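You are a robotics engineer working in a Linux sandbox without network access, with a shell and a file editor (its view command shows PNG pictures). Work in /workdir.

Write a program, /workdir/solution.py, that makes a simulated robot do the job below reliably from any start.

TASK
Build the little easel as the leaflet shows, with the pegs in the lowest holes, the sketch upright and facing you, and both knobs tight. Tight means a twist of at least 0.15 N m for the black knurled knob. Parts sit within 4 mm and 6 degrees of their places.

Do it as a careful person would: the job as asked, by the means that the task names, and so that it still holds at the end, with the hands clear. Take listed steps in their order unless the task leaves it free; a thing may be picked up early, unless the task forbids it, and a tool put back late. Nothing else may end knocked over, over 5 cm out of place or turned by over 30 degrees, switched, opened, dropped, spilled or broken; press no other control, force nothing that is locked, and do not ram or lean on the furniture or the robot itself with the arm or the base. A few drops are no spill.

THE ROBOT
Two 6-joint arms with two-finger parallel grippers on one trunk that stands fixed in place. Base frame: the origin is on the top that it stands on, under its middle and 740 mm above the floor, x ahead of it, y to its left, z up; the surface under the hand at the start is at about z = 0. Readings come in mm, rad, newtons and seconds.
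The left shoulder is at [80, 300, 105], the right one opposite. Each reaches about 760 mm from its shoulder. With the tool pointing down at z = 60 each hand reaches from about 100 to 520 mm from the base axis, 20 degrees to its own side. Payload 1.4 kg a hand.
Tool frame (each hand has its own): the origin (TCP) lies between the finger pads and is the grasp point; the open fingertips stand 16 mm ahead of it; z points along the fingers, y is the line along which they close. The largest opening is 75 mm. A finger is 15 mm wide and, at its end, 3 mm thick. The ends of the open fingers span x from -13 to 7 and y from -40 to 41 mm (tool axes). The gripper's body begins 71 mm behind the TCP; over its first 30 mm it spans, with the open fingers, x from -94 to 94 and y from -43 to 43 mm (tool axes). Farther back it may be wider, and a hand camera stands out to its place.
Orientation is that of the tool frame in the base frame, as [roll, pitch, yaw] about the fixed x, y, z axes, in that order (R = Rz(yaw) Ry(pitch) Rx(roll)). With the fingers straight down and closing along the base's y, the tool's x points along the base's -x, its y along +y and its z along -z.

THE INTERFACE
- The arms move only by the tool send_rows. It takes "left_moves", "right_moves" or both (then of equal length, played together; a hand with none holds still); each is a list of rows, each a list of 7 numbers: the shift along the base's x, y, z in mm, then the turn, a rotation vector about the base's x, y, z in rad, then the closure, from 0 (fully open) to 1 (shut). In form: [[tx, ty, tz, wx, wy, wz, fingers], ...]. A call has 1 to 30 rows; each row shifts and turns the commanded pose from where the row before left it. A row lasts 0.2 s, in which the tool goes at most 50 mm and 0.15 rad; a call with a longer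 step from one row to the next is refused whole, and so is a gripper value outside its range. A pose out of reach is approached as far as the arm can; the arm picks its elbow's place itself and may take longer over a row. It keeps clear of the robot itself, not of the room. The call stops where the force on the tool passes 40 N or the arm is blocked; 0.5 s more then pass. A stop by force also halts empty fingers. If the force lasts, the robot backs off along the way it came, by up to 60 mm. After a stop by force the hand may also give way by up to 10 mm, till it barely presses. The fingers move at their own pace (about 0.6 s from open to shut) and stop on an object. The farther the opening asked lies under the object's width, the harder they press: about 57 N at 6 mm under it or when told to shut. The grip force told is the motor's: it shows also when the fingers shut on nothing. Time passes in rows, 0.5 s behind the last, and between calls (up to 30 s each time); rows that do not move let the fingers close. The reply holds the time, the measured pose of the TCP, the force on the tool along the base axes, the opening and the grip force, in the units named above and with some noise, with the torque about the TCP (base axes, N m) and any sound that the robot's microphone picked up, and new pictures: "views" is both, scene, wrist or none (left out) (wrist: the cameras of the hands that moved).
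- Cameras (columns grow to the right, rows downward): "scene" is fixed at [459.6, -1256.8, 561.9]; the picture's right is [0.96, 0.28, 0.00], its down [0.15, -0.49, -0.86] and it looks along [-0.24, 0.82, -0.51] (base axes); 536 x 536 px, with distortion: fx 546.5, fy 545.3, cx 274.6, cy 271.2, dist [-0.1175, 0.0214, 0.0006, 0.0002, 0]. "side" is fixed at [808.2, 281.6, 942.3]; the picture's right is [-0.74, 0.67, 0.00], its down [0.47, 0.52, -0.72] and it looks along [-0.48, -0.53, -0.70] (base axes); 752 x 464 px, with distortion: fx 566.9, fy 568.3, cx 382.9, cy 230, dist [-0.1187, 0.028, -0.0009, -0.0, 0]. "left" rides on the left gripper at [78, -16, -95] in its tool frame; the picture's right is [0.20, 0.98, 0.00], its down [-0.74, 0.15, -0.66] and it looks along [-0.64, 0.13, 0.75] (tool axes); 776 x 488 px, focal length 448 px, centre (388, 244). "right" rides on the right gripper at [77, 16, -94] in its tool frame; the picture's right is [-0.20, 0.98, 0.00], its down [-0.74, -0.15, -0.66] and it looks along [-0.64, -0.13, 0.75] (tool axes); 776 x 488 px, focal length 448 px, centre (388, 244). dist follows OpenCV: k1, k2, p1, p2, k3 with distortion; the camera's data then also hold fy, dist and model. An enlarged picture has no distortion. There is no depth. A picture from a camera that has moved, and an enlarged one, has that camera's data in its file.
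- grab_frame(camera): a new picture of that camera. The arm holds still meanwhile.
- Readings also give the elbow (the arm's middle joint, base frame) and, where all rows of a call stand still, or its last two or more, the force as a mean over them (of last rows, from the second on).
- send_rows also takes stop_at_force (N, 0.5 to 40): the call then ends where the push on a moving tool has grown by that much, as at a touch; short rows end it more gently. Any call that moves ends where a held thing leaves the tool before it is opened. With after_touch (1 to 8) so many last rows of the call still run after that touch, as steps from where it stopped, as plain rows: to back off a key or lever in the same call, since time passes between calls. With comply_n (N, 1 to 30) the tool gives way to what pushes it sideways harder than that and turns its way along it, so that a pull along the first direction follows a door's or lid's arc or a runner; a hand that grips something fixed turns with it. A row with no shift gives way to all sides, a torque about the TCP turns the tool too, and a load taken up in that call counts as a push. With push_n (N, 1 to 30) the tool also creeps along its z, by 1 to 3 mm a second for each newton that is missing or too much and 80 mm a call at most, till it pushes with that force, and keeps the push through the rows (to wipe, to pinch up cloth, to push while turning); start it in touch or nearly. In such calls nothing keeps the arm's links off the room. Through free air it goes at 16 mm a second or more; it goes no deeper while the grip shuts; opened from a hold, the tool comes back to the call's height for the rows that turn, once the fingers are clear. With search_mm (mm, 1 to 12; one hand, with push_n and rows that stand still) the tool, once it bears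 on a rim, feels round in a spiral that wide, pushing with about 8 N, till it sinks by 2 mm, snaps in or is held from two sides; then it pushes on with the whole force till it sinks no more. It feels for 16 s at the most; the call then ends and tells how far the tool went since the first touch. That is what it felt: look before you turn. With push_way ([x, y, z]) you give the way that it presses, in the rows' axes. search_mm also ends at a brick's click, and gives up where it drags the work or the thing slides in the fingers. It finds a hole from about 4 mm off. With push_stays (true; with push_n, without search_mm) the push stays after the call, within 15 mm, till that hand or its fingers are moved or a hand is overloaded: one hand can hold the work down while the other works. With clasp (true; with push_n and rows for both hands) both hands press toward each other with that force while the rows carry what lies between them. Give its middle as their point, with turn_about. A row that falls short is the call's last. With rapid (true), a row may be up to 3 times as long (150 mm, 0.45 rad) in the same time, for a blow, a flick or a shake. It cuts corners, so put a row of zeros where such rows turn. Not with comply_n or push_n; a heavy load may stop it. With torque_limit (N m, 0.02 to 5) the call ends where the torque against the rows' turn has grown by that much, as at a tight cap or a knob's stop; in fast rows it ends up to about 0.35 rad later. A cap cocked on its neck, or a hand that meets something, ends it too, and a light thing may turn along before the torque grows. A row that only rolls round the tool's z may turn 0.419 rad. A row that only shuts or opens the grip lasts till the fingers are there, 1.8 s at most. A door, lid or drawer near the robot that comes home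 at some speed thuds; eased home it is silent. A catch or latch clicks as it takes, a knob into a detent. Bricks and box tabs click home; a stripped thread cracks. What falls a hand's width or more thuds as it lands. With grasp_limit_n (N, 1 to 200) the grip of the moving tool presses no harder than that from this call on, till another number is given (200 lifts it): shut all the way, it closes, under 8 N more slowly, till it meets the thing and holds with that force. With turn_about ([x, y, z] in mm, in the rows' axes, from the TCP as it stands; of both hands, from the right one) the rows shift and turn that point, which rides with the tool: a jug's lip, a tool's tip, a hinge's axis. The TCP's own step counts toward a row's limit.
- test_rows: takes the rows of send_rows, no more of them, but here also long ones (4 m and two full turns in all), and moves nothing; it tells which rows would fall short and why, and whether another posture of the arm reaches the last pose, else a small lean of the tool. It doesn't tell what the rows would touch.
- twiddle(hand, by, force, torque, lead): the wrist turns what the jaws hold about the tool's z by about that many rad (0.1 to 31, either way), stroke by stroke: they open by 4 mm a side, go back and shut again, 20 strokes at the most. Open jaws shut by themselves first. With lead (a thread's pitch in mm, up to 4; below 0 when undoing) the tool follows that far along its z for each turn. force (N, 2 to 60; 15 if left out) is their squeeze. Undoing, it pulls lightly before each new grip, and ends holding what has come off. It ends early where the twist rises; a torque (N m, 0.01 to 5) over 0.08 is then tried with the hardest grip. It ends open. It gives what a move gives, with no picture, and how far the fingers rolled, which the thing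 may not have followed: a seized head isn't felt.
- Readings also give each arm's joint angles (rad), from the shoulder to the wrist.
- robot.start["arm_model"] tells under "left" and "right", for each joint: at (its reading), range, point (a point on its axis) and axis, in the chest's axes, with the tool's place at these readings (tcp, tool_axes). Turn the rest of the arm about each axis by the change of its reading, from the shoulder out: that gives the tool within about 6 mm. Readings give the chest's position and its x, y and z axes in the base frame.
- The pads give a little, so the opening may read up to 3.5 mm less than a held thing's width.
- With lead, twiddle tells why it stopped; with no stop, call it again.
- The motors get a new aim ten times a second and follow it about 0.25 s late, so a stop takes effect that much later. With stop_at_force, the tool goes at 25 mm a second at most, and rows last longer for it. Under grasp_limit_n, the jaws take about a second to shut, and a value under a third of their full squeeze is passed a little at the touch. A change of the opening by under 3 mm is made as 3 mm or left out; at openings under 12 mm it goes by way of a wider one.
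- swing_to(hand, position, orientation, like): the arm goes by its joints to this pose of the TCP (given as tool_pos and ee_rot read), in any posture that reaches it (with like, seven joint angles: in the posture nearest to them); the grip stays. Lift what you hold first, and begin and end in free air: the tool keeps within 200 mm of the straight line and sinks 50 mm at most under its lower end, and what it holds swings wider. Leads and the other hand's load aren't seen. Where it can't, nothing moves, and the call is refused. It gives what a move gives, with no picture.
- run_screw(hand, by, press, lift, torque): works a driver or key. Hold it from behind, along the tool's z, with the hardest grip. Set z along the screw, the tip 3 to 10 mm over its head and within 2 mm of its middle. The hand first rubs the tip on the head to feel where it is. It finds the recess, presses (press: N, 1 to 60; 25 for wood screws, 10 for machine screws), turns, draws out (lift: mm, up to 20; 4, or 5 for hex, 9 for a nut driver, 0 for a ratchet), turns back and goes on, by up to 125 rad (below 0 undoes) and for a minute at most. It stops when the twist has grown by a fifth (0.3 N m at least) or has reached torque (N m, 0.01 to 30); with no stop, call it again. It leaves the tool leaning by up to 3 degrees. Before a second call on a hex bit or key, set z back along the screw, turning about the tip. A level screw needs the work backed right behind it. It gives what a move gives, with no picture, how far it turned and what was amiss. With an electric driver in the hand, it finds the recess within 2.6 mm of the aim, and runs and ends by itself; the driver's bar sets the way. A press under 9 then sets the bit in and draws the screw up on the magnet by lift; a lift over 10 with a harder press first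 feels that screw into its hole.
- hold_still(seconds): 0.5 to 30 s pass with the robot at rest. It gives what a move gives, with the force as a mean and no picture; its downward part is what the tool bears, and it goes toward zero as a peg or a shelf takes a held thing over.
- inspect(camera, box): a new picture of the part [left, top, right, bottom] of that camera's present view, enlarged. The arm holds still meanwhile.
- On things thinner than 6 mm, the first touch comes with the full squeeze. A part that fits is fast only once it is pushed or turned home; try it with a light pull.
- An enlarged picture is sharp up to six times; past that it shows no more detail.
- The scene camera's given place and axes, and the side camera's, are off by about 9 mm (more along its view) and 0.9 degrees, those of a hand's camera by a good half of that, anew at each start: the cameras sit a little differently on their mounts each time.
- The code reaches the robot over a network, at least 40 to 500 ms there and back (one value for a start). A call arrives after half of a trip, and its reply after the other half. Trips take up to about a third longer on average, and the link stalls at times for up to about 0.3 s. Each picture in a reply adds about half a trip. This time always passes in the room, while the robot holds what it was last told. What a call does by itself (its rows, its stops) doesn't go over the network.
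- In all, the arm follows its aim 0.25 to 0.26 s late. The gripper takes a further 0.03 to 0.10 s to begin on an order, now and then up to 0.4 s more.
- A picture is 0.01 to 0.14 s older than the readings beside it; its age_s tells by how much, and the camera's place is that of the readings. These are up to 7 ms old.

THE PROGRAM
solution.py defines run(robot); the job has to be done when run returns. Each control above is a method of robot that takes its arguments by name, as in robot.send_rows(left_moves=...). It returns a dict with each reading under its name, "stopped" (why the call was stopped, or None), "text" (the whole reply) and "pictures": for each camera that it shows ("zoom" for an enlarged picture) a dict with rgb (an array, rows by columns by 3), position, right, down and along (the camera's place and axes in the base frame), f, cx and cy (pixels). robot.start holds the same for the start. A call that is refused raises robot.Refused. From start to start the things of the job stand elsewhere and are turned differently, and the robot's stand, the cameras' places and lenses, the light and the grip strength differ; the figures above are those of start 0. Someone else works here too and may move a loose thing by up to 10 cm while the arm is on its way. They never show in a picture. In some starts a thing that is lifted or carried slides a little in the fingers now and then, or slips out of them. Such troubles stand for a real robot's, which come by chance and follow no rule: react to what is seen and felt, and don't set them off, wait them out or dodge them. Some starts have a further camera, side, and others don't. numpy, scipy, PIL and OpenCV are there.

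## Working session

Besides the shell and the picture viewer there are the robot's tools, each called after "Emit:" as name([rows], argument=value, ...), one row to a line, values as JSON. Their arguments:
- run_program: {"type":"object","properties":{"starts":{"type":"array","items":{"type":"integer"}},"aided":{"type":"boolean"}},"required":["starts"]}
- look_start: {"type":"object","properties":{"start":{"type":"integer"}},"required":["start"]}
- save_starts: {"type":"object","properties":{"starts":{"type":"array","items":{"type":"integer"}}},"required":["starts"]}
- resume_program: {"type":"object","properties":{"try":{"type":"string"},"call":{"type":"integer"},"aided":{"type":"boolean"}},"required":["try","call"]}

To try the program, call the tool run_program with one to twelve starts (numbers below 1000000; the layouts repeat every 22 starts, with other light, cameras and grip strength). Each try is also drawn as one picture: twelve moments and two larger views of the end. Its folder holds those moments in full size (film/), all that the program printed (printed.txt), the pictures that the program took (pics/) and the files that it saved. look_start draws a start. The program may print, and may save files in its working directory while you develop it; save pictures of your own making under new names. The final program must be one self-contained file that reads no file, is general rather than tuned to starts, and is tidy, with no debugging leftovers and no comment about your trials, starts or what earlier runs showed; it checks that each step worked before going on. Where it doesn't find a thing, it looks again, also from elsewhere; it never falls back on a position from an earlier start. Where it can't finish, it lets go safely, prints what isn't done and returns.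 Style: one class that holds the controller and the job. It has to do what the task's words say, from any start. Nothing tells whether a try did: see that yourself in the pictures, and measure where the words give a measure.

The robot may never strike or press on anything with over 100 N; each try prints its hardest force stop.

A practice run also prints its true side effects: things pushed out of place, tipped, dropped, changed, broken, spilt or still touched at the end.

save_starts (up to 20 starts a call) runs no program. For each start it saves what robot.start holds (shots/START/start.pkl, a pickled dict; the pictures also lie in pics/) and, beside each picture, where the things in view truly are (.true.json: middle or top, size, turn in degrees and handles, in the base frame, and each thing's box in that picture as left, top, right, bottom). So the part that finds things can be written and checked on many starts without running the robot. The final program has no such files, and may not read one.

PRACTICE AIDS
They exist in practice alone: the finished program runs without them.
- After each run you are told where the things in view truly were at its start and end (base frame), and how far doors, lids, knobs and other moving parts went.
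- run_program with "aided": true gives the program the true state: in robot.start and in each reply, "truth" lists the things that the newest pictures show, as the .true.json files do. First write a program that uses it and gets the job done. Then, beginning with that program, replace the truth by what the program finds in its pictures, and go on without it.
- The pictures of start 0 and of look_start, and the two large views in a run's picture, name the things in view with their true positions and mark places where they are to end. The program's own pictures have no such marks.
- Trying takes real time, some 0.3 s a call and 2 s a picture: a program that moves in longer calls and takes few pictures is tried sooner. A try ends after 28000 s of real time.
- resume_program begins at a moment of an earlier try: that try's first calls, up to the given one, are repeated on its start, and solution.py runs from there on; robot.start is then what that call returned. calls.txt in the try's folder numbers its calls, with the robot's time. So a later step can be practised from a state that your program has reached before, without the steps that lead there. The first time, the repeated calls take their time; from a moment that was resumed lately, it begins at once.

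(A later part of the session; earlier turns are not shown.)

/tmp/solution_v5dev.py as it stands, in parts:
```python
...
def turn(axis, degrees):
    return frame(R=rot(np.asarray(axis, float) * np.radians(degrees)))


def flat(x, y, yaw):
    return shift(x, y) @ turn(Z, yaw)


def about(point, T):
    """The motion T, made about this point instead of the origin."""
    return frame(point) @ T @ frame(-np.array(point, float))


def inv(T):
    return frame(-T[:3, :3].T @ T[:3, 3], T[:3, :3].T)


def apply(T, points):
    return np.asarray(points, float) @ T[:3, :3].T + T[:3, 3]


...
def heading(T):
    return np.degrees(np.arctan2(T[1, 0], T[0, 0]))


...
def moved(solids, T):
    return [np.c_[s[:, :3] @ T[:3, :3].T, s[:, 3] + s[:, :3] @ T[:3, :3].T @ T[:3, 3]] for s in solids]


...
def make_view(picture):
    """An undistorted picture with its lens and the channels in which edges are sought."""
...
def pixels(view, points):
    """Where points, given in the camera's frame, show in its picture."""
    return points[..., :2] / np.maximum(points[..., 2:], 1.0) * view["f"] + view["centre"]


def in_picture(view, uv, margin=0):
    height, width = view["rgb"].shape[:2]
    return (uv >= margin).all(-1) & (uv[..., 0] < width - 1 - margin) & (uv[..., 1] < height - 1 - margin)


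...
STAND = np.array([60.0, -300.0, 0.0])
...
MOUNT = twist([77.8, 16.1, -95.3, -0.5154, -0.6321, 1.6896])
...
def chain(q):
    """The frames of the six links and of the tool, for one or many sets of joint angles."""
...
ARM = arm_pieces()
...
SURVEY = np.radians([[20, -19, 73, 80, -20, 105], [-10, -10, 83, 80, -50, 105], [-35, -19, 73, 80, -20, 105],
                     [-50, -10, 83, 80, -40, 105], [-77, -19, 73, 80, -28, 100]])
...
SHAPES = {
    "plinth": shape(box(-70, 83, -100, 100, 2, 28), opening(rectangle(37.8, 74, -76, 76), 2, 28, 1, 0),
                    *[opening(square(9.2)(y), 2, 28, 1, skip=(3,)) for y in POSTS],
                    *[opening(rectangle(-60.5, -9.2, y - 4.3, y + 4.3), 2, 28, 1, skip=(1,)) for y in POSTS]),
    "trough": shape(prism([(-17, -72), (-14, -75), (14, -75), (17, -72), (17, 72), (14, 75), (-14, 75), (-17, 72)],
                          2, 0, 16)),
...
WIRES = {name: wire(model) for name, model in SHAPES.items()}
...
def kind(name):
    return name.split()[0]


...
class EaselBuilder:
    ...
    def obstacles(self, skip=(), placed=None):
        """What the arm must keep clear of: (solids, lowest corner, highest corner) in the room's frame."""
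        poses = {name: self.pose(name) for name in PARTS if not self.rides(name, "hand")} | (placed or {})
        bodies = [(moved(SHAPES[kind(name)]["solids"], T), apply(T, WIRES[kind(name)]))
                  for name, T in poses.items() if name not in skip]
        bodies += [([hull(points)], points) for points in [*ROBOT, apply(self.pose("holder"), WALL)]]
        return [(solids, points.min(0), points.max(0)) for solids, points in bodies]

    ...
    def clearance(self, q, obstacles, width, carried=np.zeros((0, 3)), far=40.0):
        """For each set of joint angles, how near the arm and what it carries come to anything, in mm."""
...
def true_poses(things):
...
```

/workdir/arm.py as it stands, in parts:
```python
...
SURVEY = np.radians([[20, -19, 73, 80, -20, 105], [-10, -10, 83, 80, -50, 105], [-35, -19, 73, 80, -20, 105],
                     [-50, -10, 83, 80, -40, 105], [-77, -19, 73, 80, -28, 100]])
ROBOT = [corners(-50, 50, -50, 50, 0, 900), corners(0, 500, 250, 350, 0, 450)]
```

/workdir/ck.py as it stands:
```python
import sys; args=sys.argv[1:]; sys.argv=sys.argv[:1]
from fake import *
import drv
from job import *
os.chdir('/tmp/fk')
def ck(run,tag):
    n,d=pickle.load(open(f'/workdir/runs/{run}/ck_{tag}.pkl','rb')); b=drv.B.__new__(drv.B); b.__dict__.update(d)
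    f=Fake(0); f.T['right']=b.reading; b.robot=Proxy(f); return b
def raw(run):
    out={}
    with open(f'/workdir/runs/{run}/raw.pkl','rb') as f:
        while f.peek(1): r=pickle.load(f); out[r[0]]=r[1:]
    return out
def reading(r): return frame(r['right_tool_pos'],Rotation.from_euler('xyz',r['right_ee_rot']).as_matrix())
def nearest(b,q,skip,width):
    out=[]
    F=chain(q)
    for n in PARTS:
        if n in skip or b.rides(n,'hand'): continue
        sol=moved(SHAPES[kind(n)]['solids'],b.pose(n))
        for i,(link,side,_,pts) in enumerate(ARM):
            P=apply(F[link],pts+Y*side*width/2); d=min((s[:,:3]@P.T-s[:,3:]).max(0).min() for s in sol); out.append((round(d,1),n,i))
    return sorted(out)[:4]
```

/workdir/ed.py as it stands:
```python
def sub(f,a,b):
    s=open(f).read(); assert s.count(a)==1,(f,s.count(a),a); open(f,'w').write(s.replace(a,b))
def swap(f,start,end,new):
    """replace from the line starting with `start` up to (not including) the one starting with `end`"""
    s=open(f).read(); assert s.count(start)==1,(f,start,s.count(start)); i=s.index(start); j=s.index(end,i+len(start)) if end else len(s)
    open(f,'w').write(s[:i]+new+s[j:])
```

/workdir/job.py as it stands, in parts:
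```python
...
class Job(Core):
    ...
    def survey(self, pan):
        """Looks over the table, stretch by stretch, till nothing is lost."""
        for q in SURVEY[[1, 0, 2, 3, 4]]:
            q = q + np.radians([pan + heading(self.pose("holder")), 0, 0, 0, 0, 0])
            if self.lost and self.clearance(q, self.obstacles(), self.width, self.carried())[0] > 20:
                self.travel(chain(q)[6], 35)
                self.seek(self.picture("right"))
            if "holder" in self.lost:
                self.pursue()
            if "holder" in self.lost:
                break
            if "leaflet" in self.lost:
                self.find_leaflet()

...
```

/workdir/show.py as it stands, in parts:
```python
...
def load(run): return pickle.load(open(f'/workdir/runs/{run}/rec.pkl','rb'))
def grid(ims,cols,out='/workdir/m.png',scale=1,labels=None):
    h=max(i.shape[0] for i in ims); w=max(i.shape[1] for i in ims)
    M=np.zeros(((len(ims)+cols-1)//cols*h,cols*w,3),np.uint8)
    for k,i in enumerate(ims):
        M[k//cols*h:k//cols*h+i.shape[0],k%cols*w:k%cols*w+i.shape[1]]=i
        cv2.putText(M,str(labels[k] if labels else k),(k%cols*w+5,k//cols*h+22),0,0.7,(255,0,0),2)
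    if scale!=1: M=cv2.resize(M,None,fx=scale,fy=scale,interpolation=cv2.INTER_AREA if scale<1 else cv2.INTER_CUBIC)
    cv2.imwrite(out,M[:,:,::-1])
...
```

```bash
cd /workdir && sed -n '1,/^FOUND/p' runs/032_start3/log.txt | grep -v "  see \|TEXT\|orient\| r [0-9]*r " | cut -c1-110 | tail -60; for r in runs/031_*/ runs/029_*/; do grep -m1 "CK survey" $r/log.txt; done; diff <(sed -n '/def glance/,/def boards/p' old/v5/core.py) <(sed -n '/def glance/,/def boards/p' core.py)
```

```text
   glance ledge [ 504. -268.] -5.500171022333153 0.27 0.87
#32 grab_frame {'camera': 'right'}
   glance ledge [500.   0.] 0.4861518648154685 0.43 0.95
   glance ledge [500. -40.] -5.513848135184531 0.41 0.82
   glance ledge [500. -76.] -5.513848135184531 0.33 0.63
#34 grab_frame {'camera': 'right'}
   glance ledge [ 504. -328.] -5.499290765486325 0.45 0.92
   glance ledge [ 504. -364.] -5.499290765486325 0.41 1.0
   glance ledge [ 504. -292.] -5.499290765486325 0.37 0.77
#36 grab_frame {'camera': 'right'}
   glance ledge [ 508. -820.] -5.500342847310659 0.4 0.97
   glance ledge [ 504. -276.] -5.500342847310659 0.38 1.0
   glance ledge [ 500. -208.] -5.500342847310659 0.37 0.94
#38 grab_frame {'camera': 'right'}
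   glance ledge [ 508. -784.] 0.4634762421765123 0.51 0.85
   glance ledge [ 508. -820.] 0.4634762421765123 0.49 0.9
   glance ledge [ 504. -740.] 0.4634762421765123 0.46 0.82
#40 grab_frame {'camera': 'right'}
   glance ledge [500. -76.] -5.522178675023214 0.37 1.0
   glance ledge [500. -40.] -5.522178675023214 0.37 1.0
   glance ledge [ 500. -112.] 0.4778213249767867 0.36 1.0
#42 grab_frame {'camera': 'right'}
   glance ledge [500.  36.] 0.46906591573507345 0.32 0.74
   glance ledge [476. -12.] -23.530934084264928 0.29 0.54
   glance ledge [484.  80.] 30.469065915735072 0.21 0.97
#44 grab_frame {'camera': 'right'}
   glance ledge [ 504. -360.] -5.532219402959845 0.41 0.98
   glance ledge [ 500. -240.] -5.532219402959845 0.38 0.93
   glance ledge [ 504. -324.] -5.532219402959845 0.37 1.0
#46 grab_frame {'camera': 'right'}
   glance ledge [ 508. -772.] -5.533992941602321 0.4 0.86
   glance ledge [ 500. -164.] -5.533992941602321 0.38 0.93
   glance ledge [ 504. -332.] -5.533992941602321 0.35 0.99
#48 grab_frame {'camera': 'right'}
   glance ledge [ 504. -428.] 0.5090534141808317 0.44 0.9
   glance ledge [ 504. -484.] -5.490946585819168 0.43 0.95
   glance ledge [ 504. -392.] 0.5090534141808317 0.41 0.79
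#50 grab_frame {'camera': 'right'}
   glance ledge [ 504. -376.] -5.491874016375233 0.37 1.0
   glance ledge [ 504. -420.] -5.491874016375233 0.35 0.98
   glance ledge [ 504. -340.] -5.491874016375233 0.34 1.0
#52 grab_frame {'camera': 'right'}
   glance ledge [ 500. -156.] -5.470653131226998 0.45 0.91
   glance ledge [500. -64.] -5.470653131226998 0.45 0.97
   glance ledge [ 500. -120.] 0.5293468687730025 0.4 0.98
#54 grab_frame {'camera': 'right'}
   glance ledge [ 504. -424.] 0.5449425694928806 0.43 0.89
   glance ledge [  392. -1000.] -89.45505743050713 0.43 1.0
   glance ledge [ 504. -480.] -5.45505743050712 0.43 0.96
#56 grab_frame {'camera': 'right'}
   glance ledge [ 500. -248.] -5.454311072037145 0.45 0.97
   glance ledge [ 504. -288.] -5.454311072037145 0.4 1.0
   glance ledge [ 504. -324.] 0.5456889279628555 0.38 1.0
#58 grab_frame {'camera': 'right'}
   glance ledge [ 108. -632.] -11.662765513254397 0.71 0.92
   glance ledge [ 120. -588.] -11.662765513254397 0.52 1.0
   glance ledge [ 100. -684.] -11.662765513254397 0.5 0.64
   body ledge 0.91 35 0.92
   turns [0.95 0.54]
FOUND ['holder', 'plinth', 'leaflet', 'ledge', 'clamp', 'upright 1', 'upright 2', 'rail', 'trough', 'knob 1', 
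== CK survey call 37 t 92 real 155 send 54 grab 37
== CK survey call 19 t 52 real 93 send 27 grab 23
== CK survey call 37 t 100 real 158 send 55 grab 38
== CK survey call 31 t 84 real 143 send 50 grab 31
== CK survey call 45 t 116 real 192 send 83 grab 46
== CK survey call 13 t 40 real 67 send 18 grab 22
== CK survey call 51 t 144 real 250 send 101 grab 49
2c2,4
<         """The likeliest poses of a thing that rests on the table in this way, going by colour alone."""
---
>         """The likeliest poses, by colour alone, of a thing that rests on the table in this way.
> 
>         Each comes after its score, and with the turn that puts it the other way round and the share of it in view."""
27c29
<                 yield T @ rest, inv(rest) @ flip @ rest, shown
---
>                 yield score[at], T @ rest, inv(rest) @ flip @ rest, shown
29a32,43
>     def turn_best(self, view, name, flip):
>         """Tries a thing both ways round, and on its other side where it may have rolled; gives each way's share."""
>         rolls = (0, 90) if kind(name) == "upright" and self.calibrated else (0,)
>         turns, shares = [way @ turn(Z, roll) for way in (np.eye(4), flip) for roll in rolls], []
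>         for T in turns:
>             self.attach(name, None, T)
>             shares.append(self.match(view, self.load(name))["share"])
>             self.attach(name, None, inv(T))
>         self.attach(name, None, turns[np.argmax(shares)])
>         self.log("   turns", np.round(shares, 2))
>         return np.reshape(shares, (2, -1)).max(1)
> 
35,36c49,51
<         names = self.load(name)
<         for T, flip, shown in list(self.glance(view, name, LYING if kind(name) == "upright" else np.eye(4))):
---
>         guesses = [guess for rest in RESTS.get(kind(name), [np.eye(4)]) for guess in self.glance(view, name, rest)]
>         whole = min(WHOLE.get(kind(name), 0.85), 0.7 if self.calibrated else 1) - self.lenience
>         for _, T, flip, shown in sorted(guesses, key=lambda guess: -guess[0])[:8]:
38,39c53,55
<             found = self.match(view, names, SHAPES[kind(name)]["body"], np.linalg.inv(room_doubt(name, T, [5, 5, 30], [20, 20, 3])))
<             self.log("   body", name, round(found["share"], 2), found["pieces"])
---
>             hint = np.linalg.inv(room_doubt(name, T, [5, 5, 30], [20, 20, 3]))
>             found = self.match(view, self.load(name), SHAPES[kind(name)]["body"], hint)
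>             self.log("   body", name, round(found["share"], 2), found["pieces"], round(shown, 2))
42,47c58,59
<                 shares = []
<                 for _ in range(2):
<                     self.attach(name, None, flip)
<                     shares.append(self.match(view, names)["share"])
<                 self.log("   ways", np.round(shares, 2), round(shown, 2))
<                 if (max(shares) > (0.84 if found["share"] > 0.97 else 0.9) - self.lenience and shown > WHOLE.get(kind(name), 0.85) - self.lenience
---
>                 shares = self.turn_best(view, name, flip)
>                 if (max(shares) > (0.84 if found["share"] > 0.97 else 0.9) - self.lenience and shown > whole
49d60
<                     self.attach(name, None, flip if shares[0] > shares[1] else np.eye(4))
```

```bash
cd /workdir && cat > t_pics.py <<'E'
from show import *
import glob,pickle,sys,json
def picmap(run):
    out=[]
    with open(f'/workdir/runs/{run}/raw.pkl','rb') as f:
        while f.peek(1): out.append(pickle.load(f))
    calls=[r[0] for r in out if r[1]!='send_rows']
    fs=sorted(glob.glob(f'/workdir/runs/{run}/pics/*.png'),key=lambda f:int(f.split('/')[-1].split('_')[0]))[-len(calls):]
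    return dict(zip(calls,fs))
if __name__=='__main__':
    ims=[];labs=[]
    for a in sys.argv[1:]:
        run,ns=a.split(':'); m=picmap(run)
        for n in ns.split(','): ims.append(cv2.resize(cv2.imread(m[int(n)])[:,:,::-1],(520,327))); labs.append(run[-6:]+' '+n)
    grid(ims,3,labels=labs)
E
python3 t_pics.py 032_start3:14,16,18,26,56,58 032_start0:14,16,18; grep -n "^#1[2-8] " runs/032_start3/log.txt | cut -c1-150; sed -n '/^#14 grab/,/^#19 /p' runs/032_start3/log.txt | grep ledge -A1 | grep -v "see " | cut -c1-100; echo;  sed -n '/^#14 grab/,/^#22 /p' runs/032_start0/log.txt | grep "ledge\|grab" -A1 | grep -v "see " | cut -c1-100
```

```text
73:#12 grab_frame {'camera': 'right'}
114:#13 t31 r 12r [  55.1 -257.5   -8.6] [ -1.7   1.6 -56.2] c1.00  -> [ 327.8 -371.   396.6] F [ 1.3 -1.   3.7] T [-0.05  0.03 -0.03] w 0.0 g 41.3 
115:#14 grab_frame {'camera': 'right'}
174:#15 t37 r 7r [ 17.6 -50.  -53.6] [24.5  2.3 -2.4] c1.00  -> [ 344.  -422.4  343.7] F [0.8 0.9 1.1] T [-0.08  0.05 -0.06] w 0.0 g 41.6 
175:#16 grab_frame {'camera': 'right'}
217:#17 t43 r 9r [-114.   -94.3   66.1] [-25.3   1.2 -30.3] c1.00  -> [ 232.5 -512.2  408.6] F [ 1.4  0.4 -1.9] T [ 0.11 -0.05  0.03] w 0.0 g 40.6 
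218:#18 grab_frame {'camera': 'right'}
   glance ledge [ 508. -336.] 0.41340164719953965 0.45 0.94
   glance ledge [ 508. -372.] -5.58659835280046 0.42 0.99
   glance ledge [ 508. -300.] 0.41340164719953965 0.41 0.8
--
   glance ledge [ 372. -652.] 6.21503849028703 0.56 0.93
   glance ledge [ 376. -688.] 6.21503849028703 0.43 1.0
   glance ledge [ 368. -604.] 12.21503849028703 0.41 0.71
--
   glance ledge [ 264. -656.] 29.935393967648356 0.74 1.0
   glance ledge [ 240. -616.] 29.935393967648356 0.59 1.0
   glance ledge [ 284. -696.] 29.935393967648356 0.52 1.0
   body ledge 0.54 52 1.0

#14 grab_frame {'camera': 'right'}
--
   glance ledge [ 272. -648.] -0.9739942943437722 0.72 0.95
   glance ledge [ 276. -592.] -6.973994294343772 0.59 1.0
   glance ledge [ 268. -684.] -6.973994294343772 0.58 0.82
   body ledge 0.6 35 0.95
   body ledge 0.39 33 0.82
--
#16 grab_frame {'camera': 'right'}
   orient ['plinth', 'clamp', 'upright 1', 'upright 2', 'trough'] 0.99 416 1.5
--
   glance ledge [ 360. -684.] -12.91083181493284 0.57 0.96
   glance ledge [ 372. -644.] -12.91083181493284 0.43 1.0
   glance ledge [ 184. -688.] -6.910831814932839 0.4 0.67
--
#18 grab_frame {'camera': 'right'}
   orient ['holder', 'knob 1', 'knob 2', 'sketch', 'brace 1', 'brace 2', 'peg 1', 'peg 2'] 0.95 43 1
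--
   glance ledge [500. -32.] -6.883847134733579 0.41 1.0
   glance ledge [500.   4.] -6.883847134733579 0.38 1.0
   glance ledge [496. -68.] -6.883847134733579 0.34 0.9
#19 t45 r 11r [  80.5 -158.6   50.1] [-17.3 -23.9 -41.5] c1.00  -> [ 323.1 -202.9  410. ] F [ 0.7  1
#20 grab_frame {'camera': 'right'}
   orient ['holder', 'plinth', 'upright 1', 'upright 2', 'rail', 'trough', 'knob 1', 'knob 2', 'brac
--
   glance ledge [ 496. -208.] -6.969440515865943 0.43 0.88
   glance ledge [ 496. -100.] -12.969440515865942 0.41 0.95
   glance ledge [ 496. -172.] -6.969440515865943 0.39 0.99
#21 t49 r 7r [ 48.  -36.8 -69.6] [16.7 17.3 -4.1] c1.00  -> [ 369.8 -241.5  338.2] F [0.1 0.7 3.1] T
#22 grab_frame {'camera': 'right'}
```

View /workdir/m.png

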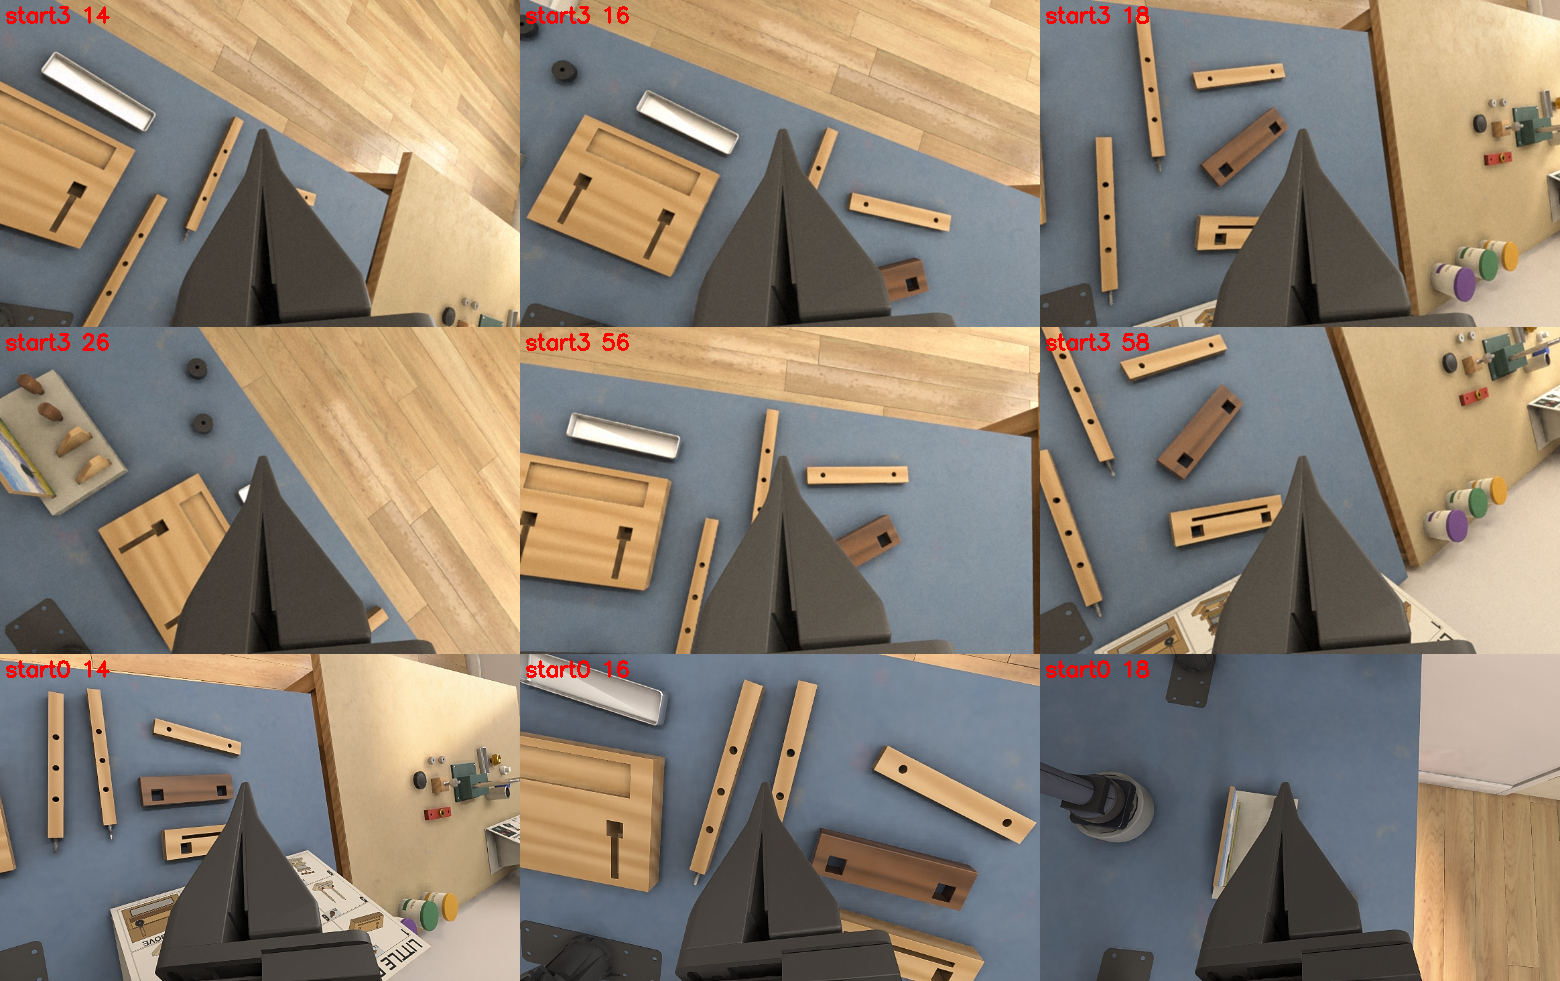

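```bash
cd /workdir && export OMP_NUM_THREADS=1 && grep -h "leaflet scene\|leaflet side\|leaflet right" runs/03[12]_*/log.txt runs/029_*/log.txt | head -20; cat > t_sv2.py <<'E'
from ck import *
TRUTH=pickle.load(open('/workdir/truth.pkl','rb'))
b=ck('032_start3','cal'); b.width=0
view={'f':448.,'centre':np.array([388,244.]),'rgb':np.zeros((488,776,3),np.uint8),'camera':'right'}
pic=b.robot.start['pictures']['right']; view=make_view(pic)|{'camera':'right'}
F=chain(SURVEY[0]); eye=inv(F[6]@MOUNT); mask=np.zeros((488,776),np.uint8)
for link,side,_,points in ARM[2:]:
    P=apply(eye@F[link],points)
    if (P[:,2]>10).sum()>2: cv2.fillConvexPoly(mask,cv2.convexHull(pixels(view,P[P[:,2]>10]).astype(np.int32)),1)
things=[]
for k in range(22):
    P=true_poses(TRUTH[k]); h=heading(P['holder'])
    for n,T in P.items():
        if n in('holder','plinth'): continue
        W=apply(T,WIRES[kind(n)]); things.append((k,n,h,W[np.linspace(0,len(W)-1,40).astype(int)]))
W=np.array([apply(about(STAND,turn(Z,-h)),w) for _,_,h,w in things])
def shown(q):
    E=inv(chain(q)[6]@MOUNT); P=apply(E,W.reshape(-1,3)); uv=pixels(view,P); ok=in_picture(view,uv)&(P[:,2]>0); ok[ok]=mask[uv[ok,1].astype(int),uv[ok,0].astype(int)]==0
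    return ok.reshape(len(W),-1).mean(1)
base=np.max([shown(q) for q in SURVEY],axis=0)
print([(k,n,round(s,2)) for (k,n,_,_),s in zip(things,base) if s<.97])
H=flat(180,-30,0); obs=[]
for L in (H@flat(-240,-625,0),H@flat(-164,-683,0),H@flat(-170,-600,15),H@flat(-170,-600,-15)):
    pts=apply(L,WIRES['leaflet']); obs.append((moved(SHAPES['leaflet']['solids'],L),pts.min(0),pts.max(0)))
obs+=b.obstacles(['leaflet'])
print('clear',[b.clearance(q,obs,0).round() for q in SURVEY])
rng=np.random.default_rng(0); best=[]
for i in range(5000):
    q=np.radians(np.round(rng.uniform([-95,-35,50,50,-70,20],[-40,15,110,80,40,108])))
    s=shown(q); gain=((s>.98)*(base<.97)).sum()+.03*(s>.98).sum()
    if gain>4 and b.clearance(q,obs,0)[0]>35: best.append((gain,np.degrees(q),(chain(q)[6]@MOUNT)[:3,2:].T))
for g,q,c in sorted(best,key=lambda t:-t[0])[:8]: print(round(g,1),q,c.round(2).tolist())
E
python3 t_sv2.py
```

```text
   leaflet side [ -75.42 -601.37] 1.33 1.0
   leaflet side [ -58.67 -629.69] 1.23 1.0
   leaflet side [ 301.07 -574.7 ] 1.09 0.98
   leaflet side [ 287.51 -585.93] 1.09 1.0
   leaflet side [  19.52 -730.98] 1.15 1.0
   leaflet side [  15.71 -731.64] 1.22 1.0
   leaflet scene [  60.84 -663.28] 0.84 0.54
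   leaflet scene [  70.84 -663.56] 0.82 0.52
   leaflet scene [  41.13 -652.72] 0.8 0.98
   leaflet scene [  46.68 -665.98] 1.09 1.0
   leaflet scene [  15.63 -712.79] 1.11 1.0
   leaflet scene [   9.08 -696.32] 1.1 1.0
   leaflet side [  50.19 -643.12] 1.5 1.0
   leaflet side [  48.63 -628.95] 1.43 1.0
   leaflet side [ -13.63 -633.21] 1.1 1.0
   leaflet side [ -13.73 -641.26] 1.11 1.0
   leaflet side [ -88.13 -578.45] 1.32 1.0
   leaflet side [ -92.33 -596.26] 1.25 1.0
   leaflet scene [  84.9  -799.47] 0.87 0.58
   leaflet scene [  73.54 -739.72] 0.87 0.69
[(0, 'ledge', np.float64(0.55)), (3, 'ledge', np.float64(0.42)), (4, 'ledge', np.float64(0.85)), (8, 'ledge', np.float64(0.72)), (9, 'ledge', np.float64(0.88)), (10, 'ledge', np.float64(0.85)), (11, 'ledge', np.float64(0.52)), (11, 'clamp', np.float64(0.9)), (12, 'ledge', np.float64(0.45)), (13, 'ledge', np.float64(0.55)), (16, 'ledge', np.float64(0.52)), (16, 'clamp', np.float64(0.92)), (17, 'ledge', np.float64(0.6)), (18, 'ledge', np.float64(0.5)), (19, 'ledge', np.float64(0.65)), (20, 'ledge', np.float64(0.72)), (21, 'ledge', np.float64(0.48))]
clear [array([40.]), array([40.]), array([40.]), array([40.]), array([40.])]
19.2 [-90. -35.  69.  80. -41.  93.] [[0.02, -0.83, -0.55], [198.2, -309.52, 558.6]]
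19.2 [-57. -12.  67.  75. -19.  88.] [[0.04, -0.73, -0.68], [294.76, -406.34, 496.49]]
19.2 [-47. -32.  90.  63.  -5.  95.] [[-0.01, -0.82, -0.58], [278.4, -349.86, 462.98]]
19.2 [-74. -32.  78.  71. -25.  99.] [[-0.03, -0.77, -0.63], [222.04, -367.89, 532.93]]
19.1 [-48. -28.  81.  74.  -6.  91.] [[-0.04, -0.79, -0.61], [270.73, -342.25, 468.27]]
19.0 [-49. -16.  81.  67.  -6.  91.] [[-0.09, -0.75, -0.65], [323.87, -407.95, 441.57]]
18.9 [-47. -14.  63.  79.  -1.  94.] [[-0.12, -0.78, -0.61], [305.71, -385.17, 498.19]]
18.9 [-78. -26.  89.  74. -38.  63.] [[0.13, -0.79, -0.6], [214.43, -375.21, 435.83]]
```

```bash
cd /workdir && export OMP_NUM_THREADS=1 && python3 - <<'E'
from ed import sub
sub('arm.py','[-77, -19, 73, 80, -28, 100]])','[-77, -19, 73, 80, -28, 100], [-57, -12, 67, 75, -19, 88]])')
sub('job.py','SURVEY[[1, 0, 2, 3, 4]]','SURVEY[[1, 0, 2, 3, 4, 5]]')
E
python3 t_pics.py 032_start0:156,158,160 032_start1:44,46,234 032_start3:83,168,170
```

```text
(no output)
```

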